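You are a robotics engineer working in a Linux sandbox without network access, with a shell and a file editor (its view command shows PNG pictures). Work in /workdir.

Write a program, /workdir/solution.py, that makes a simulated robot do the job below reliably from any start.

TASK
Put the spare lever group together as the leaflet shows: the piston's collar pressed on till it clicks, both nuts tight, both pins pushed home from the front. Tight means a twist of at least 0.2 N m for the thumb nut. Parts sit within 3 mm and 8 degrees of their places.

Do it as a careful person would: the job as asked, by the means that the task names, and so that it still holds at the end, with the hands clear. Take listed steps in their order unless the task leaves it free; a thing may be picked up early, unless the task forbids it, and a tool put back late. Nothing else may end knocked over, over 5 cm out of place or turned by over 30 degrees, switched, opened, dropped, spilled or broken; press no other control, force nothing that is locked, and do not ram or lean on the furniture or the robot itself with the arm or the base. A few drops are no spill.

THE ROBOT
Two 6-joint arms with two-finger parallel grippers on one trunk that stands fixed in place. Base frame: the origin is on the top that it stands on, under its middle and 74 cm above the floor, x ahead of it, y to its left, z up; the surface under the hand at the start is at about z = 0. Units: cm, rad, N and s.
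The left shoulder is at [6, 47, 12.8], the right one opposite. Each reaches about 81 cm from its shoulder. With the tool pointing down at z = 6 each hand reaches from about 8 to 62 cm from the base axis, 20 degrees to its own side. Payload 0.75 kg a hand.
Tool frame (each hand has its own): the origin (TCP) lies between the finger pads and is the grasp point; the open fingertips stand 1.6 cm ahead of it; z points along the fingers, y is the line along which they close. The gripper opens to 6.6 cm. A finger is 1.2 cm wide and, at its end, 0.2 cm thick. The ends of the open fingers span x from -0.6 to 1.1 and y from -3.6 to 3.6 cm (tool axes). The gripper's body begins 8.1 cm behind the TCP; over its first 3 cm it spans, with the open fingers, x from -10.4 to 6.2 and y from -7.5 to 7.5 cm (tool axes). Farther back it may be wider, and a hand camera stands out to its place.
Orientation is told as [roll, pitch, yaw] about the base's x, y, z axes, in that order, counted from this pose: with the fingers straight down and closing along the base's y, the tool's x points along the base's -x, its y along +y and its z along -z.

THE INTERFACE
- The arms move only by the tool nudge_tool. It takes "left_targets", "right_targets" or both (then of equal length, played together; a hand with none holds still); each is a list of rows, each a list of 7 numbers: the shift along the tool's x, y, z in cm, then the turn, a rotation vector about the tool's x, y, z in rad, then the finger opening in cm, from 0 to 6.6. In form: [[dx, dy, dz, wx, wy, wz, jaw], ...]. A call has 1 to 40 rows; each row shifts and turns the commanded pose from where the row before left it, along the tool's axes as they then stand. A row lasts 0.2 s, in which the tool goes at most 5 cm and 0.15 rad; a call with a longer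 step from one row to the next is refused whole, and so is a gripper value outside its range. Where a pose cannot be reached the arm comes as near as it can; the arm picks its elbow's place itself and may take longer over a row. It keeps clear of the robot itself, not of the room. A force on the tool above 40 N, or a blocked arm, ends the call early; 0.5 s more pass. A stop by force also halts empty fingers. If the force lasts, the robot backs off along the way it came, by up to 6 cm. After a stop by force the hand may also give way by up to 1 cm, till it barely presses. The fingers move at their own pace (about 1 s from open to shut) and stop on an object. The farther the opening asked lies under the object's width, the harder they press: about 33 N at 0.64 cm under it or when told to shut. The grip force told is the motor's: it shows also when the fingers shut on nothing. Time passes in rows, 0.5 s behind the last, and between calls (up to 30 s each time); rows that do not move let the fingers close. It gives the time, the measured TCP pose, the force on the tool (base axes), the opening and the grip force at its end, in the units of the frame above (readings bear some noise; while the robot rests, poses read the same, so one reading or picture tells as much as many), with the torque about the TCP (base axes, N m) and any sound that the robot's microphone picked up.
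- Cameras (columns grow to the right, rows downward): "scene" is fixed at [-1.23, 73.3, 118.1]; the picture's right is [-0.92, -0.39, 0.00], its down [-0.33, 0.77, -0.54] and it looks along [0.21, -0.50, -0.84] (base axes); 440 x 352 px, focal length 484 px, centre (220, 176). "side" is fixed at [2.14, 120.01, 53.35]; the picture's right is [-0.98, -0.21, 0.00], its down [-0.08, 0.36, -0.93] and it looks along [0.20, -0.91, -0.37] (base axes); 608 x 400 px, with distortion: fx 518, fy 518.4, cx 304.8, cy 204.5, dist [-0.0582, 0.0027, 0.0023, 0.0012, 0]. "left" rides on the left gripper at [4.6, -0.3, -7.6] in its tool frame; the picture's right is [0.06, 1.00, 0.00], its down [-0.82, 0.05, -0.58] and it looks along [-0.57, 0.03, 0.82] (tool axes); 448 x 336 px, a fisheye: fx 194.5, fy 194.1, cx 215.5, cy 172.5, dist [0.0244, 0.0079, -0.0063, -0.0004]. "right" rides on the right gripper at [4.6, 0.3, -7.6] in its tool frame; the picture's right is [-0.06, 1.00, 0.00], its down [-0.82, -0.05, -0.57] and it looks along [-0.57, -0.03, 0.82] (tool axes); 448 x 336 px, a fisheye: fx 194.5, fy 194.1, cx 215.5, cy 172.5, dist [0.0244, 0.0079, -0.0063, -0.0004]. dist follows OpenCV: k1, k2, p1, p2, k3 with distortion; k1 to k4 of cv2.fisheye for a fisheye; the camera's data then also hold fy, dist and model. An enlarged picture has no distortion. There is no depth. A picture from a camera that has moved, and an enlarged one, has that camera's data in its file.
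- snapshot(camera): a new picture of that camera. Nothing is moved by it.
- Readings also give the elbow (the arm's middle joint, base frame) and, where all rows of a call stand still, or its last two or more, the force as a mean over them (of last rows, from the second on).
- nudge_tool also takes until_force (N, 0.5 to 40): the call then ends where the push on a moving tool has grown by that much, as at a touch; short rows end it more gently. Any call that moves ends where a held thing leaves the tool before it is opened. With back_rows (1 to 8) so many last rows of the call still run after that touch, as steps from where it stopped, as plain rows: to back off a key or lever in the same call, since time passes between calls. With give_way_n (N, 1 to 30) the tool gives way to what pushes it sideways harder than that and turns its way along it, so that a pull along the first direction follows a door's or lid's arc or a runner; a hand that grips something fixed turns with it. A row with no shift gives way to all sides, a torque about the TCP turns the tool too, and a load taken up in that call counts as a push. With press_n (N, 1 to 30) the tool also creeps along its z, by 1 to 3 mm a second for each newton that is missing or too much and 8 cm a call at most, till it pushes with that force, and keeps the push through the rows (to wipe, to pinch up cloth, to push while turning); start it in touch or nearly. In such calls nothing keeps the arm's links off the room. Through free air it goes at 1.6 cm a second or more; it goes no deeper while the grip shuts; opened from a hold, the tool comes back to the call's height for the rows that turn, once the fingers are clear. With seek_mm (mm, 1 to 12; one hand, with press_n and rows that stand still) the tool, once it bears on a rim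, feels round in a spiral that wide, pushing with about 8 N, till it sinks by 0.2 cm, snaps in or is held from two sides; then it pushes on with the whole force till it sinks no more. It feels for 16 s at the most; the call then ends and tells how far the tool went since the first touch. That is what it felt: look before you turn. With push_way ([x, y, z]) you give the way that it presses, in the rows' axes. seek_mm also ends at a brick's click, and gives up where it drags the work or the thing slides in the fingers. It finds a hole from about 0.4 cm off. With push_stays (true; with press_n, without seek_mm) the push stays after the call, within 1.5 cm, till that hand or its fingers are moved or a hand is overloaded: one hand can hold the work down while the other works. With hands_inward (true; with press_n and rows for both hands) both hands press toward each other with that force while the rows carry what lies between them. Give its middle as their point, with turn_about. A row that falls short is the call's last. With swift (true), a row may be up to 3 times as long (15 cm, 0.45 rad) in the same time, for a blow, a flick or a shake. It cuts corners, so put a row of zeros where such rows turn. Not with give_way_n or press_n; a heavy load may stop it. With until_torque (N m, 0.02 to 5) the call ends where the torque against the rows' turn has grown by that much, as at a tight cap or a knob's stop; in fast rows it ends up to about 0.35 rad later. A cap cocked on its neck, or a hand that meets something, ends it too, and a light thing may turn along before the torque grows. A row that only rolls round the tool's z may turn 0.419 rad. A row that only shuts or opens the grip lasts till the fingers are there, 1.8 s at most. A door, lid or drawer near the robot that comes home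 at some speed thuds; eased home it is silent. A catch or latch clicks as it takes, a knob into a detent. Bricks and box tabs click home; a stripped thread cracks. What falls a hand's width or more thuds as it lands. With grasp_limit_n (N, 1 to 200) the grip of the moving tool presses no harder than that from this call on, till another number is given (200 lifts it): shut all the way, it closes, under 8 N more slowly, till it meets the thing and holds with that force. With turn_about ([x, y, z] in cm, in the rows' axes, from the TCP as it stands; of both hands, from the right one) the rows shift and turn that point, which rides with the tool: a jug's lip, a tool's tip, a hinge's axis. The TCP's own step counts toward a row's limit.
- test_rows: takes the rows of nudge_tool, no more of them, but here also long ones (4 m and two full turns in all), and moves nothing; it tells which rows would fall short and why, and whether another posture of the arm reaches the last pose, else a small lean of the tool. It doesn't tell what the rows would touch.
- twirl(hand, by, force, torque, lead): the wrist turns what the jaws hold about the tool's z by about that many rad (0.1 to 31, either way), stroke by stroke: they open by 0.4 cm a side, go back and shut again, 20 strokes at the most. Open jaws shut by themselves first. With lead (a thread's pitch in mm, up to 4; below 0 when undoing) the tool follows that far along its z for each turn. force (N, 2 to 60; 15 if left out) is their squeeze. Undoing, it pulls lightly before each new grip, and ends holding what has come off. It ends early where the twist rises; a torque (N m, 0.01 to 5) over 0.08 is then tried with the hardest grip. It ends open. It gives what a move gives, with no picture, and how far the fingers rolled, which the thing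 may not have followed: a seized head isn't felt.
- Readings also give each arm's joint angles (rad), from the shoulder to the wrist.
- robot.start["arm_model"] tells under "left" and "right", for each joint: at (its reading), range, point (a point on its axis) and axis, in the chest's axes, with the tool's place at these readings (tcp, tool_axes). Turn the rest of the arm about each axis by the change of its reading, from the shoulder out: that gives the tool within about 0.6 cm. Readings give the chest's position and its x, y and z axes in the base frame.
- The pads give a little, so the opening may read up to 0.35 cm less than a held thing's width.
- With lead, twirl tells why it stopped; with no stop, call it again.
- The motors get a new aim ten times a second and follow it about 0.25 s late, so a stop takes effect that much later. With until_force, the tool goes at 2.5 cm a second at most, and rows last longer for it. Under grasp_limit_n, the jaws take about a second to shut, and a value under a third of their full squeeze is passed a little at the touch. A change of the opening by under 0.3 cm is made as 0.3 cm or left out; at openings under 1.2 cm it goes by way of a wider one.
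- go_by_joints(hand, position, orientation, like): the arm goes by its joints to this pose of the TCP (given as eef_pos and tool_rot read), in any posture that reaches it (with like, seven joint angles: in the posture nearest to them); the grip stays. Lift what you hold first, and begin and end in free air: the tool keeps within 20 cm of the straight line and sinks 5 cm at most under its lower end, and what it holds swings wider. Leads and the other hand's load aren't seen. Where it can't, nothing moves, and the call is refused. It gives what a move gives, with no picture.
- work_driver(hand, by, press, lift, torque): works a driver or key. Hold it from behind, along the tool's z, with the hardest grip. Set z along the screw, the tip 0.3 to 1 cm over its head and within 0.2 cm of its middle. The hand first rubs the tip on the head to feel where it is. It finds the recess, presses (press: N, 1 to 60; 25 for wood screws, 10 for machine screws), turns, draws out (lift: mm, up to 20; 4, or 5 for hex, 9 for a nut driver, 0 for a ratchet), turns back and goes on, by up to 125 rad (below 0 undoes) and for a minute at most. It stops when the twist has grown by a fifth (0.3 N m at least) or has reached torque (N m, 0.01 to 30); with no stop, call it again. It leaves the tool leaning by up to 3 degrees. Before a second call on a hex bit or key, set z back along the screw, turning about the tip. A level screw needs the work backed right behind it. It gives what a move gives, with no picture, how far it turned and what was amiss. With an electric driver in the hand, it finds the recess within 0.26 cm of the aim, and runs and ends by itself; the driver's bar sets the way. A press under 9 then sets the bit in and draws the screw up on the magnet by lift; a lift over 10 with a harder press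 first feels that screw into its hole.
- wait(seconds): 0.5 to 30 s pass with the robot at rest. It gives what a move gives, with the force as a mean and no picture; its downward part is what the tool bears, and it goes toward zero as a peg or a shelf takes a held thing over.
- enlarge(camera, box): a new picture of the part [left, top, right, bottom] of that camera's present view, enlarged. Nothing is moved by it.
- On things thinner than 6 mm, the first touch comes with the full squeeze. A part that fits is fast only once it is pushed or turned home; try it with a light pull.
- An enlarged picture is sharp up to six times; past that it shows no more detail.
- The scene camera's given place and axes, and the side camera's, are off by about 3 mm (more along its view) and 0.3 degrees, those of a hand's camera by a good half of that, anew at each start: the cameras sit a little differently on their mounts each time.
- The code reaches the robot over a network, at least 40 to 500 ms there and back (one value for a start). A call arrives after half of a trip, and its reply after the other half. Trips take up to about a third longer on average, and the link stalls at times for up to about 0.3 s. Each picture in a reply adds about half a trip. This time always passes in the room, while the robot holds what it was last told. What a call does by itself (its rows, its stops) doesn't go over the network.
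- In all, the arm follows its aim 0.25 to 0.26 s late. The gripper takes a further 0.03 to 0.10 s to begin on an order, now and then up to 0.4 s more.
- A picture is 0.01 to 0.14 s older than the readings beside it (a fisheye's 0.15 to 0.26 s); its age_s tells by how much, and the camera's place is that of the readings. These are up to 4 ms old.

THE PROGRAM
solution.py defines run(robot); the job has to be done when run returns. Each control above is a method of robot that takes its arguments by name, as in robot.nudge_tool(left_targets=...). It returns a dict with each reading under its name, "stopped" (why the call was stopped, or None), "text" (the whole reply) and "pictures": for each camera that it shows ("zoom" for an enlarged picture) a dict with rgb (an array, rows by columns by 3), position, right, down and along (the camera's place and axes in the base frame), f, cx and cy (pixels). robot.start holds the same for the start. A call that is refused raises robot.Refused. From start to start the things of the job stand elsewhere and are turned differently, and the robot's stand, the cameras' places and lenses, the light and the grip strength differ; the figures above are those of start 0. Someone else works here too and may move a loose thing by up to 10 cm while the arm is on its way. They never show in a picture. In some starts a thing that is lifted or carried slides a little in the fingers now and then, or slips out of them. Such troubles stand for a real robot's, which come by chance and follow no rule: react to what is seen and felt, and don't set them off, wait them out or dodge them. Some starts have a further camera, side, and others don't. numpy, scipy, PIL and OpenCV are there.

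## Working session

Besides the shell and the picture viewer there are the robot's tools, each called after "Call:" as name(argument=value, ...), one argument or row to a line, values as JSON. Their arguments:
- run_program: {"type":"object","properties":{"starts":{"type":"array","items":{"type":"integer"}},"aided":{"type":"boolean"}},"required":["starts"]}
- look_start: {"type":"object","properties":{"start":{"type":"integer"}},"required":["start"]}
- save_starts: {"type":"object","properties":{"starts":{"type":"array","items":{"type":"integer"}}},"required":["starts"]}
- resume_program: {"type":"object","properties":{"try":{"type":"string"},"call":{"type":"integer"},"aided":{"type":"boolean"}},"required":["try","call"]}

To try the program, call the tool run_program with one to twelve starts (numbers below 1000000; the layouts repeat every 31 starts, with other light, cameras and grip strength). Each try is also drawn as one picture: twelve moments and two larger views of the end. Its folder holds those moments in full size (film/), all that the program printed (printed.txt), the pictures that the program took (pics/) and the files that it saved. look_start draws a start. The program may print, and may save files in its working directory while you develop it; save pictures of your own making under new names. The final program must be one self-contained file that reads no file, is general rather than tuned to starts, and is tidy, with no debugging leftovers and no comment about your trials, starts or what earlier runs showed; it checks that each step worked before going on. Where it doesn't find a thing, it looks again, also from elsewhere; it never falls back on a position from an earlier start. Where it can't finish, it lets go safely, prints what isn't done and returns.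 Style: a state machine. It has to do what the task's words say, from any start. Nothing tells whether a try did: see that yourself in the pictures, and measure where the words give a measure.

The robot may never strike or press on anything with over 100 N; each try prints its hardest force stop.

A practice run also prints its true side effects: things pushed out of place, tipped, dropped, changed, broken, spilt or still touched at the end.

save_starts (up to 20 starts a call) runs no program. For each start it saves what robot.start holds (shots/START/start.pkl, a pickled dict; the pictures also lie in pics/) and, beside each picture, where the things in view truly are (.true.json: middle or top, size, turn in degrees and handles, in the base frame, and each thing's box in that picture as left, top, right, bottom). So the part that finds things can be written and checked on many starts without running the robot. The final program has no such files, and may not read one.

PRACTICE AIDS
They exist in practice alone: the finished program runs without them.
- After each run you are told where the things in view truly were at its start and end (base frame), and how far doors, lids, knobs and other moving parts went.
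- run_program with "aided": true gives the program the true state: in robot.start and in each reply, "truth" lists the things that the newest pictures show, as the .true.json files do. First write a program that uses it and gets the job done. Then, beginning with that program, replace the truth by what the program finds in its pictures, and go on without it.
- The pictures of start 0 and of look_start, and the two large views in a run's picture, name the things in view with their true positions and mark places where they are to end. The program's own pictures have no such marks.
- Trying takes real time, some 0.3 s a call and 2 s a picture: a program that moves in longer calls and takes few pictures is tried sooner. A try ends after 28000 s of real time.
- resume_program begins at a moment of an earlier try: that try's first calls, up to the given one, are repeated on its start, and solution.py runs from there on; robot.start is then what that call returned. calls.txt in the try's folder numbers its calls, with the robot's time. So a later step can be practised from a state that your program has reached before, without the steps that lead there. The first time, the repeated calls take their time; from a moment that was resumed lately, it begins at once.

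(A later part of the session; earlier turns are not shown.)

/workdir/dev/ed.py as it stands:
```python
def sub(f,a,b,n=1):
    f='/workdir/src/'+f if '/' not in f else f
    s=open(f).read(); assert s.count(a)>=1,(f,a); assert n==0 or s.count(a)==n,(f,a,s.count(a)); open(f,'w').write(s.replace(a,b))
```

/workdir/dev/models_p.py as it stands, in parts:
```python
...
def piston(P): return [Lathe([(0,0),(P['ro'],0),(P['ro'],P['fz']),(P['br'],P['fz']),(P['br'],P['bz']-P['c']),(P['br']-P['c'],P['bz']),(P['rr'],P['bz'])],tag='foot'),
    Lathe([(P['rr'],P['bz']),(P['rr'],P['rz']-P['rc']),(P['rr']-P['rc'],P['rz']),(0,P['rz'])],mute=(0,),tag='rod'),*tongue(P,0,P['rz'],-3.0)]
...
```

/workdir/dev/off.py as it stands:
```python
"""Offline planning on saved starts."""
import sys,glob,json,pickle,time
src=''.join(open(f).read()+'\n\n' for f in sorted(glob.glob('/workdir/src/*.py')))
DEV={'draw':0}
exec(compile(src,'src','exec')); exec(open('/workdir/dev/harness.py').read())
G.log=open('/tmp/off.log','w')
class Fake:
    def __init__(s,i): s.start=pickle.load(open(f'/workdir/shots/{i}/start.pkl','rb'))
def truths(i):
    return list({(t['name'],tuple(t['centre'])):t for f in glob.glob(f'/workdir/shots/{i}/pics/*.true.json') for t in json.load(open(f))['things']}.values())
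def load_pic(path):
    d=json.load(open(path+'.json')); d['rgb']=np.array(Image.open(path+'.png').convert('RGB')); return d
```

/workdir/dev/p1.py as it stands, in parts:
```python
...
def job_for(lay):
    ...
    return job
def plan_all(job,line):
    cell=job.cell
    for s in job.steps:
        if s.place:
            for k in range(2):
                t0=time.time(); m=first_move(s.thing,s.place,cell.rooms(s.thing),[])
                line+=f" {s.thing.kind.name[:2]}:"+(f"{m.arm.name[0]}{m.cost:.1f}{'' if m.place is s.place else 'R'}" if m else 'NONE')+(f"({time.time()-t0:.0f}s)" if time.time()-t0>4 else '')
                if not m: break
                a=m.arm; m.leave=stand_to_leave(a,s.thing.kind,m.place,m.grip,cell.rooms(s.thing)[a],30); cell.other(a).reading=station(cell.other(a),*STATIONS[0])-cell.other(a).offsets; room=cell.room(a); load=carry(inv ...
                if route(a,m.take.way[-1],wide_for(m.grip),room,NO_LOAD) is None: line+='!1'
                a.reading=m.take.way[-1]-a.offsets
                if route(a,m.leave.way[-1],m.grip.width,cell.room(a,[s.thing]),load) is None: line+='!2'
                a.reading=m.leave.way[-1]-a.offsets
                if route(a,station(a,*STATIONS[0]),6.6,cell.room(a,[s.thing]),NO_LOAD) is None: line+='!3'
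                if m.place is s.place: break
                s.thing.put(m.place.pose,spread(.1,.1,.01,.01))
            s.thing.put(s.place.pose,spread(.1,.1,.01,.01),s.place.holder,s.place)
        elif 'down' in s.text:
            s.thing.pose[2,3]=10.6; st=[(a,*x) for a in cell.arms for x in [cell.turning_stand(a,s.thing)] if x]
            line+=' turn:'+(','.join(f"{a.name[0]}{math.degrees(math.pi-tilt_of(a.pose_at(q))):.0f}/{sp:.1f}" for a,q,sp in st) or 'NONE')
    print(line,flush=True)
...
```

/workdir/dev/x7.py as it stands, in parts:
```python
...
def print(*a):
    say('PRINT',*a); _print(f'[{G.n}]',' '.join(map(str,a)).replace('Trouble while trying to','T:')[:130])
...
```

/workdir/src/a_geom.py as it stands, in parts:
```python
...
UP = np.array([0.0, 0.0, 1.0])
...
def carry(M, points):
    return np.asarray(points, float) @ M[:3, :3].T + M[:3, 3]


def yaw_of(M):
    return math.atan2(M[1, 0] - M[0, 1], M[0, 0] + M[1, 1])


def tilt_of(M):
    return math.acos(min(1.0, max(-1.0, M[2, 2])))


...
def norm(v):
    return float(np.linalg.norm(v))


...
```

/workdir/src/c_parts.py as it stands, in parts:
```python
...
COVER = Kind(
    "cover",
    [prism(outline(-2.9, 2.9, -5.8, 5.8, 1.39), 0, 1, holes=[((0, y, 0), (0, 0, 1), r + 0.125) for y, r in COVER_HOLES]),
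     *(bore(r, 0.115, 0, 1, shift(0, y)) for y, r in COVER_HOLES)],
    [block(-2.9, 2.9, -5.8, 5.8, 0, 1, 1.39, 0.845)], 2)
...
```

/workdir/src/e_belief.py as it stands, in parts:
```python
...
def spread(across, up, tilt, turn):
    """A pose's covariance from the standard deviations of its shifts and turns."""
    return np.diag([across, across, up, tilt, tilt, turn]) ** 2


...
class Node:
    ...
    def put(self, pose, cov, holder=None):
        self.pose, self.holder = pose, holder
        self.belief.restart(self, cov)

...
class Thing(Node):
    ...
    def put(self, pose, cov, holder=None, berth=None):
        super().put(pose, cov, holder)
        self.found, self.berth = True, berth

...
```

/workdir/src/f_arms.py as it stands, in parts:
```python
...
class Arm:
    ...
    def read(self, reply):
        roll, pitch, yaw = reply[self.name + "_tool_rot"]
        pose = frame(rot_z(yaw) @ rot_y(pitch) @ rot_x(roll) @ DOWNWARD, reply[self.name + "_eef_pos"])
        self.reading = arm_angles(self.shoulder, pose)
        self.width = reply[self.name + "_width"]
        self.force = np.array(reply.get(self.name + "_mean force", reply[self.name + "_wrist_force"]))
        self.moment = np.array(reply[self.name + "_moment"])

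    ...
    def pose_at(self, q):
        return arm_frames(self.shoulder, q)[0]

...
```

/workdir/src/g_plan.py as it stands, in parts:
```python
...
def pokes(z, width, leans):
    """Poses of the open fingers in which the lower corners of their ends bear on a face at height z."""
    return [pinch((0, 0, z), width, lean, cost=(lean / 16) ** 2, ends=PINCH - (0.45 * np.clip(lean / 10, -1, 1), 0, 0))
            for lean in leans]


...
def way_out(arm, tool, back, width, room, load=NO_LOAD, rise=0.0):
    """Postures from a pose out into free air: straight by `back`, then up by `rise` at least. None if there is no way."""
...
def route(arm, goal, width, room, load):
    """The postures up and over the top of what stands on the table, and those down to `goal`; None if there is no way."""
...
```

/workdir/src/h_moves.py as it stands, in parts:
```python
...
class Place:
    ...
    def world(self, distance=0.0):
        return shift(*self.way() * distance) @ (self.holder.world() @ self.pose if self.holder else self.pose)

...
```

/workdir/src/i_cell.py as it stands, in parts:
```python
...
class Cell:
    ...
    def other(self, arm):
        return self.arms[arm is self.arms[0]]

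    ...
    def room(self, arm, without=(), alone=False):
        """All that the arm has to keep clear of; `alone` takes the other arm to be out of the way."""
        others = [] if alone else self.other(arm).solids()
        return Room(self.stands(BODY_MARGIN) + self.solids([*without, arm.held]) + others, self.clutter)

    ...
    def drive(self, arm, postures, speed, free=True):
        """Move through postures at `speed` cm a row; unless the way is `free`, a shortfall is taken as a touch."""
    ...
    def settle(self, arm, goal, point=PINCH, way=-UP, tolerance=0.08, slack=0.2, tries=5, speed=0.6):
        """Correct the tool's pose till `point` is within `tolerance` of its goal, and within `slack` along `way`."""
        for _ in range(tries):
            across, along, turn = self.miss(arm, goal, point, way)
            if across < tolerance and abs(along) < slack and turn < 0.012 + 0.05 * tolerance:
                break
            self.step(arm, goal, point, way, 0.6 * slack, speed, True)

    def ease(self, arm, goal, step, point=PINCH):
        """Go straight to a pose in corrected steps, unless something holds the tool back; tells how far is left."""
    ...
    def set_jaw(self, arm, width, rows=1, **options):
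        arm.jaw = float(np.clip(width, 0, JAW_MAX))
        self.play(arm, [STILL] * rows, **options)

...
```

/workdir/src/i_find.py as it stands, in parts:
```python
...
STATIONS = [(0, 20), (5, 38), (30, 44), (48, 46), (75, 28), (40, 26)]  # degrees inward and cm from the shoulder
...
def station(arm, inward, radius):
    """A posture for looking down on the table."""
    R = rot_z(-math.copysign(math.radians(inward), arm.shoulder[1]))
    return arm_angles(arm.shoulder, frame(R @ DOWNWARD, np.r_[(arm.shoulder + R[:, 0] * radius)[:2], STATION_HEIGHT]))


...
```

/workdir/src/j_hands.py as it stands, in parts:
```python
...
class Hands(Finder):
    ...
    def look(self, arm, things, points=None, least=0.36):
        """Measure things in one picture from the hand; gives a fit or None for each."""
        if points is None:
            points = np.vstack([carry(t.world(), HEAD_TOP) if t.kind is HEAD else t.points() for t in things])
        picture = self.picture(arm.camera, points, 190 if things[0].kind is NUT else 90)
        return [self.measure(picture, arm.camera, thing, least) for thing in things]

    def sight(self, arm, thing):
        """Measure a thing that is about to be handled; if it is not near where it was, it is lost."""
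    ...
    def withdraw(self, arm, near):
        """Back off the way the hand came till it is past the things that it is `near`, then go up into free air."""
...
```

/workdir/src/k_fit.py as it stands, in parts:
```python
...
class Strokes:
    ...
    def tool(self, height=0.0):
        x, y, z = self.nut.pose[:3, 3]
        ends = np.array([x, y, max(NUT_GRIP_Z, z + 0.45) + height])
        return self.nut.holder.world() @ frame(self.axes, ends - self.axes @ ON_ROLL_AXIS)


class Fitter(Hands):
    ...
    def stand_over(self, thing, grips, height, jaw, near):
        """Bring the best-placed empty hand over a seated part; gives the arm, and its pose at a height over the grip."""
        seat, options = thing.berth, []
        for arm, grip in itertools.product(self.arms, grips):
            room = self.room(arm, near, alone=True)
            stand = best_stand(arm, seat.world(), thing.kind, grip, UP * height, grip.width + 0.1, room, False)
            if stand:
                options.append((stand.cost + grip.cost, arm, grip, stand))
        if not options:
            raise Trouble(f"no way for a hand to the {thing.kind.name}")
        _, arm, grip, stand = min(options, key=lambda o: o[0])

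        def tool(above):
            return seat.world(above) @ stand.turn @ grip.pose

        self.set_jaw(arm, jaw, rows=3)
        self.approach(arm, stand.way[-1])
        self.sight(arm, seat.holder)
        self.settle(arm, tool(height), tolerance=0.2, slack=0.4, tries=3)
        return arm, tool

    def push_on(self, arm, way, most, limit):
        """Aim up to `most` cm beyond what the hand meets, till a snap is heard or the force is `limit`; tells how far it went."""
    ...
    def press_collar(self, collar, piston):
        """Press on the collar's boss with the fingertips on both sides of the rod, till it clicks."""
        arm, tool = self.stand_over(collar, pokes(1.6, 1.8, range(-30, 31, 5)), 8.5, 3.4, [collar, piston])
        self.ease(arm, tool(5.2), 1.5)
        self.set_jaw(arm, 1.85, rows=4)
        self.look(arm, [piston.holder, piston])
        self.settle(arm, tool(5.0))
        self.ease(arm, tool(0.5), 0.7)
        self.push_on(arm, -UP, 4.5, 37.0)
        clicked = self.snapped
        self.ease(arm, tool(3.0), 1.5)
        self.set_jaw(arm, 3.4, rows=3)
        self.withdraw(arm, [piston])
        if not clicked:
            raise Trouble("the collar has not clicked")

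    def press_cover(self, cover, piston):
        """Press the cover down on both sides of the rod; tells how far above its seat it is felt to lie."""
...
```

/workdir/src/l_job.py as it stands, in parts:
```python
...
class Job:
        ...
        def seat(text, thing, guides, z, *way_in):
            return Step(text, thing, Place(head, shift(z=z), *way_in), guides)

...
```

```bash
cd /workdir && python3 - <<'E'
s=open('dev/p1.py').read()
s=s.replace("""        elif 'down' in s.text:""","""        elif s.text.startswith(('press','turn the')):
            line+=probe(cell,s.action)
        elif 'down' in s.text:""")
s=s.replace("""            s.thing.put(s.place.pose,spread(.1,.1,.01,.01),s.place.holder,s.place)
""","""            s.thing.put(s.place.pose,spread(.1,.1,.01,.01),s.place.holder,s.place)
            if s.thing.kind is COVER: line+=probe(cell,lambda: cell.press_cover(s.thing,job.piston))
""")
s=s.replace("def plan_all(","""class Got(Exception): pass
def probe(cell,f):
    def ap(arm,goal):
        cell.other(arm).reading=station(cell.other(arm),*STATIONS[0]); arm.reading=station(arm,*STATIONS[0])
        raise Got(arm.name[0]+f"{math.degrees(math.pi-tilt_of(arm.pose_at(goal))):.0f}"+('' if cell.route(arm,goal) else '!'))
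    cell.set_jaw=lambda *a,**k: None; cell.approach=ap
    try: f()
    except Got as e: return f' [{e}]'
    except Trouble as e: return ' [NONE]'
def plan_all(""")
open('dev/p1.py','w').write(s)
E
(python3 dev/p1.py $(seq 0 15) > /tmp/p1a.txt 2>&1 &) ; timeout 560 python3 dev/p1.py $(seq 16 30) > /tmp/p1b.txt 2>&1; sleep 15; cat /tmp/p1a.txt /tmp/p1b.txt
```

```text
0 li:l0.1 pi:l0.4 se:l0.1 sp:l0.4 se:l0.1 co:l0.1 [l10] co:r1.8 [l0] th:r0.1 turn:l0/1.8,r0/1.8 th:r0.6 turn:l0/1.8,r6/1.7 [l10] le:r0.8 pi:r0.5 pi:r1.0
1 li:l0.1 pi:l0.1 se:l0.1 sp:l0.0 se:l0.0 co:l0.0 [l0] co:r0.1R(5s) co:l2.0 [l0] th:r1.7 turn:l0/1.8,r25/1.1 th:r1.5 turn:l0/1.8,r24/1.2 [l0] le:r1.6 pi:r1.5 pi:r1.3
2 li:l0.0 pi:l0.2 se:l0.1 sp:l0.2 se:l0.1 co:l0.1 [l0] co:r0.1R(4s) co:l1.6 [l0] th:r2.8 turn:l0/1.7,r26/0.8 th:r0.9 turn:l0/1.8,r12/2.0 [l0] le:r1.8 pi:r0.3 pi:r0.4
3 li:l2.4 pi:l0.4R pi:r1.0 se:l2.5 sp:l2.5 se:r0.3 co:r2.4 [r10] co:r1.2 [r8] th:r0.2 turn:r0/1.8 th:r1.0 turn:l20/2.0,r6/1.6 [r20] le:r0.4 pi:r2.4 pi:r2.7
4 li:l0.0 pi:l0.0 se:l0.0 sp:l0.6 se:l0.0 co:l0.0 [l0] co:r0.4R(7s) co:l1.4 [l0] th:r2.2 turn:l0/1.8,r30/0.3 th:r1.5 turn:l0/1.8,r24/1.6 [l0] le:r2.0 pi:r0.7 pi:r0.4
5 li:r2.5 pi:l2.6 se:l2.0 sp:l2.0 se:r0.1 co:r1.3 [r0] co:r1.2 [r0] th:r0.1 turn:l9/2.0,r0/1.8 th:r0.0 turn:r0/1.8 [r0] le:r0.2 pi:r0.4 pi:r0.5
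6 li:l0.3 pi:l0.9 se:l0.4 sp:l0.4 se:r0.8 co:l0.3 [l5] co:r1.2 [l0] th:r0.1 turn:l6/1.5,r0/1.8 th:r0.6 turn:l0/1.8,r6/1.6 [r20] le:r0.4 pi:r2.5 pi:r1.7
7 li:r0.0 pi:l0.0R pi:r0.2 se:l0.0R se:r0.0 sp:r0.5 se:l0.0R se:r0.0 co:r1.4 [r0] co:r1.2 [r0] th:r0.1 turn:l16/2.0,r0/1.8 th:r0.0 turn:r0/1.8 [r0] le:r0.2 pi:r0.6 pi:r0.6
8 li:r0.4 pi:l2.4 se:l1.6 sp:l1.6 se:l1.7 co:r1.3 [r10] co:r1.2 [r8] th:r0.0 turn:l31/0.1,r0/1.8 th:r0.4 turn:l7/2.0,r0/1.8 [r10] le:r0.1 pi:r0.8 pi:r0.6
9 li:r0.5 pi:l1.4 se:r0.3 sp:r1.6 se:l1.4 co:l0.8 [r10] co:r1.3 [r8] th:r0.5 turn:l13/0.8,r3/1.7 th:r0.2 turn:l4/1.8,r0/1.8 [r10] le:r0.3 pi:r0.4 pi:r0.6
10 li:l0.3 pi:l0.5 se:l0.8 sp:l0.2 se:l0.2 co:l0.1 [l0] co:r0.0R co:l1.3 [l0] th:r0.0R th:l0.1 turn:l0/1.8,r31/0.0 th:r1.4 turn:l0/1.8,r19/2.0 [l10] le:r2.3 pi:r0.4 pi:r0.3
11 li:l0.1 pi:l0.4 se:l0.3 sp:l1.8 se:l0.1 co:l0.1 [l0] co:r0.1R co:l1.3 [l0] th:r0.0R th:l0.1 turn:l0/1.8 th:r1.7 turn:l0/1.8,r25/1.4 [l10] le:r3.0 pi:r0.5 pi:r0.4
12 li:l0.2 pi:l0.4 se:l0.1 sp:l0.2 se:l0.1 co:l0.1 [l0] co:r0.1R co:l1.1 [l0] th:l3.0 turn:l0/1.5 th:r1.5 turn:l0/1.8,r24/1.9 [l10] le:r0.2R le:l0.5 pi:r0.7 pi:r0.4
13 li:l1.4 pi:l2.0 se:l1.5 sp:l1.4 se:l1.5 co:l1.4 [NONE] co:r0.0R co:l1.5 [r28] th:r1.3 turn:l27/0.2,r18/2.0 th:r1.9 turn:l3/1.9,r24/1.0 [r30] le:r1.4 pi:r1.8 pi:r0.6
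14 li:r1.4 pi:l1.9 se:r1.3 sp:r0.4 se:l1.4 co:l1.3 [r0] co:r1.1 [r0] th:r0.1 turn:l1/1.8,r0/1.8 th:r0.0 turn:l26/0.1,r0/1.8 [r0] le:r0.1 pi:r0.9 pi:r0.6
15 li:l1.0 pi:l1.0 se:l0.6 sp:l0.7 se:r2.3 co:l3.6 [l6] co:r2.7 [l8] th:r1.7 turn:l8/1.6,r18/1.4 th:r0.5 turn:l0/1.8,r6/1.9 [l20] le:r1.8 pi:r0.4 pi:r0.5
16 li:l0.1 pi:l0.2 se:l0.3 sp:l0.0 se:r0.3R se:l0.0 co:l0.5 [l0] co:r0.2R co:l1.2 [l0] th:r0.0R th:l0.1 turn:l0/1.8 th:r1.5 turn:l0/1.8,r24/1.6 [l0] le:r2.6 pi:r0.5 pi:r0.5
17 li:l0.1 pi:l0.4 se:l0.5 sp:l0.5 se:l0.4 co:l0.1 [l10] co:r1.5 [r0] th:r0.0 turn:l0/1.8,r0/1.8 th:r0.5 turn:l0/1.7,r0/1.8 [l10] le:r0.5 pi:r0.3 pi:r0.6
18 li:l0.1 pi:l0.3 se:l0.4 sp:l0.4 se:l0.2 co:l0.1 [l0] co:r0.0R co:l1.3 [l0] th:r2.2 turn:l0/1.7,r27/0.4 th:r1.1 turn:l0/1.8,r16/2.0 [l10] le:r1.6 pi:r0.4 pi:r0.3
19 li:l0.0 pi:l0.1 se:l0.0 sp:l0.0 se:l0.1 co:l0.0 [l0] co:r0.0R co:l1.4 [l0] th:r0.0R th:l0.0 turn:l0/1.8 th:r1.6 turn:l0/1.8,r25/1.4 [l0] le:r2.6 pi:r0.7 pi:r0.8
20 li:l0.0 pi:l0.0 se:l0.2 sp:l0.0 se:r0.7 co:l0.0 [l0] co:r2.8 [l0] th:r1.4 turn:l0/1.7,r15/1.5 th:r0.5 turn:l0/1.8,r3/1.8 [l0] le:r0.8 pi:r4.0 pi:r2.6
21 li:l0.0 pi:l0.0 se:l0.0 sp:l0.0 se:l0.0 co:l0.0 [l0] co:r0.1R co:l1.5 [l0] th:r2.9 turn:l0/1.8,r25/0.8 th:r0.8 turn:l0/1.8,r10/2.0 [l0] le:r1.8 pi:r1.1 pi:r1.1
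22 li:l0.0 pi:l0.4 se:l0.0 sp:l0.0 se:l0.0 co:l0.0 [l0] co:r3.2(5s) [l0] th:r2.6 turn:l0/1.8,r24/1.0 th:r0.7 turn:l0/1.8,r10/2.0 [l0] le:r1.6 pi:r0.4 pi:r0.4
23 li:r1.0 pi:l0.8 se:l0.6 sp:l2.4 se:l0.6 co:l0.3 [l5] co:r2.5 [l8] th:r2.2 turn:l4/1.6,r21/1.3 th:r0.6 turn:l0/1.8,r8/2.0 [l20] le:r1.4 pi:r0.3 pi:r0.4
24 li:r1.5 pi:l1.3 se:l1.1 sp:l0.9 se:r0.8 co:l0.8 [NONE] co:r1.8 [l16] th:r1.1 turn:l12/0.9,r12/1.5 th:r0.4 turn:l0/1.8,r0/1.8 [l20] le:r0.7 pi:r0.4 pi:r0.5
25 li:l2.2 pi:l4.4 se:l2.3 sp:l2.6 se:l2.3 co:l2.1 [NONE] co:r3.6 [r33] th:r0.9 turn:l18/2.0,r12/2.0 th:r4.5 turn:NONE [r40] le:r3.3 pi:r1.9 pi:NONE(6s)
26 li:l0.2 pi:l0.2 se:l0.0 sp:l0.0 se:l0.0 co:l0.0 [l0] co:r0.3R(7s) co:l1.5 [l0] th:r1.5 turn:l0/1.8,r21/1.6 th:r0.9 turn:l0/1.8,r14/2.0 [l0] le:r1.3 pi:r0.4 pi:r0.4
27 li:l0.3 pi:l1.3 se:l0.6 sp:l0.5 se:l0.5 co:l0.5 [r10] co:r1.3 [r9] th:r0.0 turn:l12/1.3,r0/1.8 th:r0.8 turn:l0/1.8,r11/1.3 [r20] le:r1.1 pi:r2.4R pi:l1.4 pi:r2.4R pi:l1.3
28 li:l0.6 pi:l1.4 se:l0.8 sp:r0.5 se:l0.8 co:l0.8 [r0] co:r1.4 [r0] th:r0.0 turn:l0/1.8,r0/1.7 th:r0.3 turn:l13/0.7,r0/1.8 [r0] le:r0.1 pi:r0.4 pi:r0.5
29 li:l0.2 pi:l0.3 se:l0.2 sp:r1.1 se:l0.4 co:l0.1 [l0] co:r0.0R(4s) co:l1.5 [l0] th:r1.4 turn:l0/1.8,r18/1.5 th:r0.6 turn:l0/1.8,r7/1.9 [l10] le:r0.9 pi:r0.4 pi:r0.4
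30 li:l0.0 pi:l0.1 se:l0.2 sp:l0.1 se:l0.8 co:l0.0 [l0] co:r0.1R co:l1.1 [l0] th:r2.6 turn:l0/1.7,r34/0.7 th:r0.0R th:l0.0 turn:l0/1.8 [l0] le:r0.2R le:l0.0 pi:r0.4R pi:l0.9 pi:r0.5R pi:l1.0
```

```bash
cd /workdir && cat dev/off.py; cat > /tmp/a.py <<'E'
exec(open('/workdir/dev/p1.py').read().split("if __name__")[0])
for lay in range(31):
    job=job_for(lay); c=job.cell; H=c.things[0].world()
    d=[norm(H[:2,3]-a.shoulder[:2]) for a in c.arms]
    n=[[norm(carry(H,(0,y,0))[:2]-a.shoulder[:2]) for a in c.arms] for y in (4.6,-4.6)]
    print(lay,H[:2,3].round(1),round(math.degrees(yaw_of(H))),np.round(d,1),np.round(n,1).tolist())
E
python3 /tmp/a.py
```

```text
"""Offline planning on saved starts."""
import sys,glob,json,pickle,time
src=''.join(open(f).read()+'\n\n' for f in sorted(glob.glob('/workdir/src/*.py')))
DEV={'draw':0}
exec(compile(src,'src','exec')); exec(open('/workdir/dev/harness.py').read())
G.log=open('/tmp/off.log','w')
class Fake:
    def __init__(s,i): s.start=pickle.load(open(f'/workdir/shots/{i}/start.pkl','rb'))
def truths(i):
    return list({(t['name'],tuple(t['centre'])):t for f in glob.glob(f'/workdir/shots/{i}/pics/*.true.json') for t in json.load(open(f))['things']}.values())
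def load_pic(path):
    d=json.load(open(path+'.json')); d['rgb']=np.array(Image.open(path+'.png').convert('RGB')); return d
0 [26.9  2. ] 89 [49.6 53.3] [[47.8, 51.7], [51.8, 55.2]]
1 [24.2 12.8] -102 [38.7 62.5] [[41.9, 63.1], [36.0, 62.3]]
2 [32.2  7.5] -80 [47.4 60.5] [[49.4, 63.3], [45.7, 57.9]]
3 [40.1 -8.1] -179 [64.8 51.7] [[68.8, 48.4], [60.9, 55.2]]
4 [31.1 11.2] -99 [43.8 63.3] [[47.1, 64.6], [40.7, 62.4]]
5 [32.9 -7.9] 12 [61.2 47.4] [[56.7, 50.7], [65.6, 44.4]]
6 [26.9  0.9] -154 [50.7 52.2] [[55.3, 49.4], [46.1, 55.3]]
7 [ 34.2 -10.3] -2 [63.8 46.3] [[59.8, 50.1], [67.9, 42.7]]
8 [35.  -6.3] -160 [60.7 49.9] [[65.2, 47.5], [56.1, 52.7]]
9 [32.3 -2.7] -84 [56.2 51.5] [[58.1, 54.4], [54.7, 48.9]]
10 [36.3  8.2] -90 [49.2 63. ] [[52.2, 65.3], [46.5, 60.9]]
11 [36.8 10.1] -93 [48.1 64.9] [[51.3, 67.0], [45.1, 63.0]]
12 [38.2 10.2] -74 [48.9 65.7] [[51.0, 69.0], [47.1, 62.5]]
13 [43.5  1.4] -140 [59.  61.2] [[63.6, 60.4], [54.4, 62.3]]
14 [22.9 -8.9] 7 [58.4 41.7] [[53.9, 45.7], [62.9, 37.8]]
15 [35.6  2.6] -88 [53.3 57.7] [[55.9, 60.4], [51.1, 55.4]]
16 [35.6 10.4] -90 [47.1 64.6] [[50.1, 66.8], [44.3, 62.6]]
17 [22.7 -0.1] 92 [50.  49.8] [[48.8, 48.3], [51.6, 51.7]]
18 [34.2  7.6] -93 [48.5 61.5] [[51.5, 63.5], [45.7, 59.7]]
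19 [32.5 12.1] -89 [43.8 64.8] [[46.7, 66.9], [41.3, 63.0]]
20 [20.5  7.6] -75 [42.  56.4] [[42.7, 58.9], [41.8, 54.3]]
21 [22.3 10.7] -67 [39.8 60. ] [[40.2, 62.9], [40.0, 57.2]]
22 [30.4  7.4] -77 [46.5 59.6] [[48.2, 62.5], [45.3, 57.0]]
23 [35.5  3.3] -84 [52.7 58.3] [[55.0, 61.1], [50.7, 55.7]]
24 [34.7  0.2] -90 [54.9 55.2] [[57.4, 57.8], [52.6, 53.0]]
25 [46.2 -1.6] 91 [63.1 60.6] [[60.3, 57.6], [66.0, 63.8]]
26 [31.   7.4] -97 [46.8 59.8] [[49.9, 61.4], [44.1, 58.6]]
27 [31.1 -0.7] 177 [53.9 52.7] [[57.9, 48.5], [50.0, 56.8]]
28 [20.3 -4.7] 2 [53.7 44.6] [[49.2, 48.9], [58.2, 40.3]]
29 [31.1  5.1] -90 [48.8 57.8] [[51.4, 60.0], [46.6, 56.0]]
30 [18.5 23.3] 166 [26.8 71.4] [[30.3, 66.8], [23.5, 76.0]]
```

```bash
cd /workdir && python3 - <<'E'
exec(open('dev/ed.py').read())
sub('k_fit.py','''        self.sight(arm, seat.holder)
        self.settle(arm, tool(height), tolerance=0.2, slack=0.4, tries=3)
''','''        self.sight(arm, seat.holder)
        way = way_out(arm, tool(height - 0.1), UP * 0.1, arm.width, self.room(arm, near, alone=True)) or stand.way
        self.drive(arm, way[:0:-1], 1.0)
        self.settle(arm, tool(height), tolerance=0.2, slack=0.4, tries=3)
''')
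sub('k_fit.py','''        arm, tool = self.stand_over(collar, pokes(1.6, 1.8, range(-30, 31, 5)), 8.5, 3.4, [collar, piston])
        self.ease(arm, tool(5.2), 1.5)
        self.set_jaw(arm, 1.85, rows=4)
        self.look(arm, [piston.holder, piston])
        self.settle(arm, tool(5.0))
''','''        arm, tool = self.stand_over(collar, pokes(1.6, 1.8, range(-30, 31, 5)), 2.8, 2.6, [collar])
        self.set_jaw(arm, 1.85, rows=4)
        self.look(arm, [piston.holder, piston])
        self.settle(arm, tool(2.6))
''')
sub('k_fit.py','''        self.set_jaw(arm, 3.4, rows=3)
        self.withdraw(arm, [piston])
''','''        self.set_jaw(arm, 2.6, rows=3)
        self.withdraw(arm, [collar])
''')
E
python3 dev/p1.py 13 24 25 3 15 9
```

```text
13 li:l1.4 pi:l2.0 se:l1.5 sp:l1.4 se:l1.5 co:l1.4 [NONE] co:r0.0R co:l1.5 [r28] th:r1.3 turn:l27/0.2,r18/2.0 th:r1.9 turn:l3/1.9,r24/1.0 [r30] le:r1.4 pi:r1.8 pi:r0.6
24 li:r1.5 pi:l1.3 se:l1.1 sp:l0.9 se:r0.8 co:l0.8 [r13] co:r1.8 [l16] th:r1.1 turn:l12/0.9,r12/1.5 th:r0.4 turn:l0/1.8,r0/1.8 [l20] le:r0.7 pi:r0.4 pi:r0.5
25 li:l2.2 pi:l4.4 se:l2.3 sp:l2.6 se:l2.3 co:l2.1 [NONE] co:r3.6 [r33] th:r0.9 turn:l18/2.0,r12/2.0 th:r4.5 turn:NONE [r40] le:r3.3 pi:r1.9 pi:NONE(6s)
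3 li:l2.4 pi:l0.4R pi:r1.0 se:l2.5 sp:l2.5 se:r0.3 co:r2.4 [r3] co:r1.2 [r8] th:r0.2 turn:r0/1.8 th:r1.0 turn:l20/2.0,r6/1.6 [r20] le:r0.4 pi:r2.4 pi:r2.7
15 li:l1.0 pi:l1.0 se:l0.6 sp:l0.7 se:r2.3 co:l3.6 [l6] co:r2.7 [l8] th:r1.7 turn:l8/1.6,r18/1.4 th:r0.5 turn:l0/1.8,r6/1.9 [l20] le:r1.8 pi:r0.4 pi:r0.5
9 li:r0.5 pi:l1.4 se:r0.3 sp:r1.6 se:l1.4 co:l0.8 [r2] co:r1.3 [r8] th:r0.5 turn:l13/0.8,r3/1.7 th:r0.2 turn:l4/1.8,r0/1.8 [r10] le:r0.3 pi:r0.4 pi:r0.6
```

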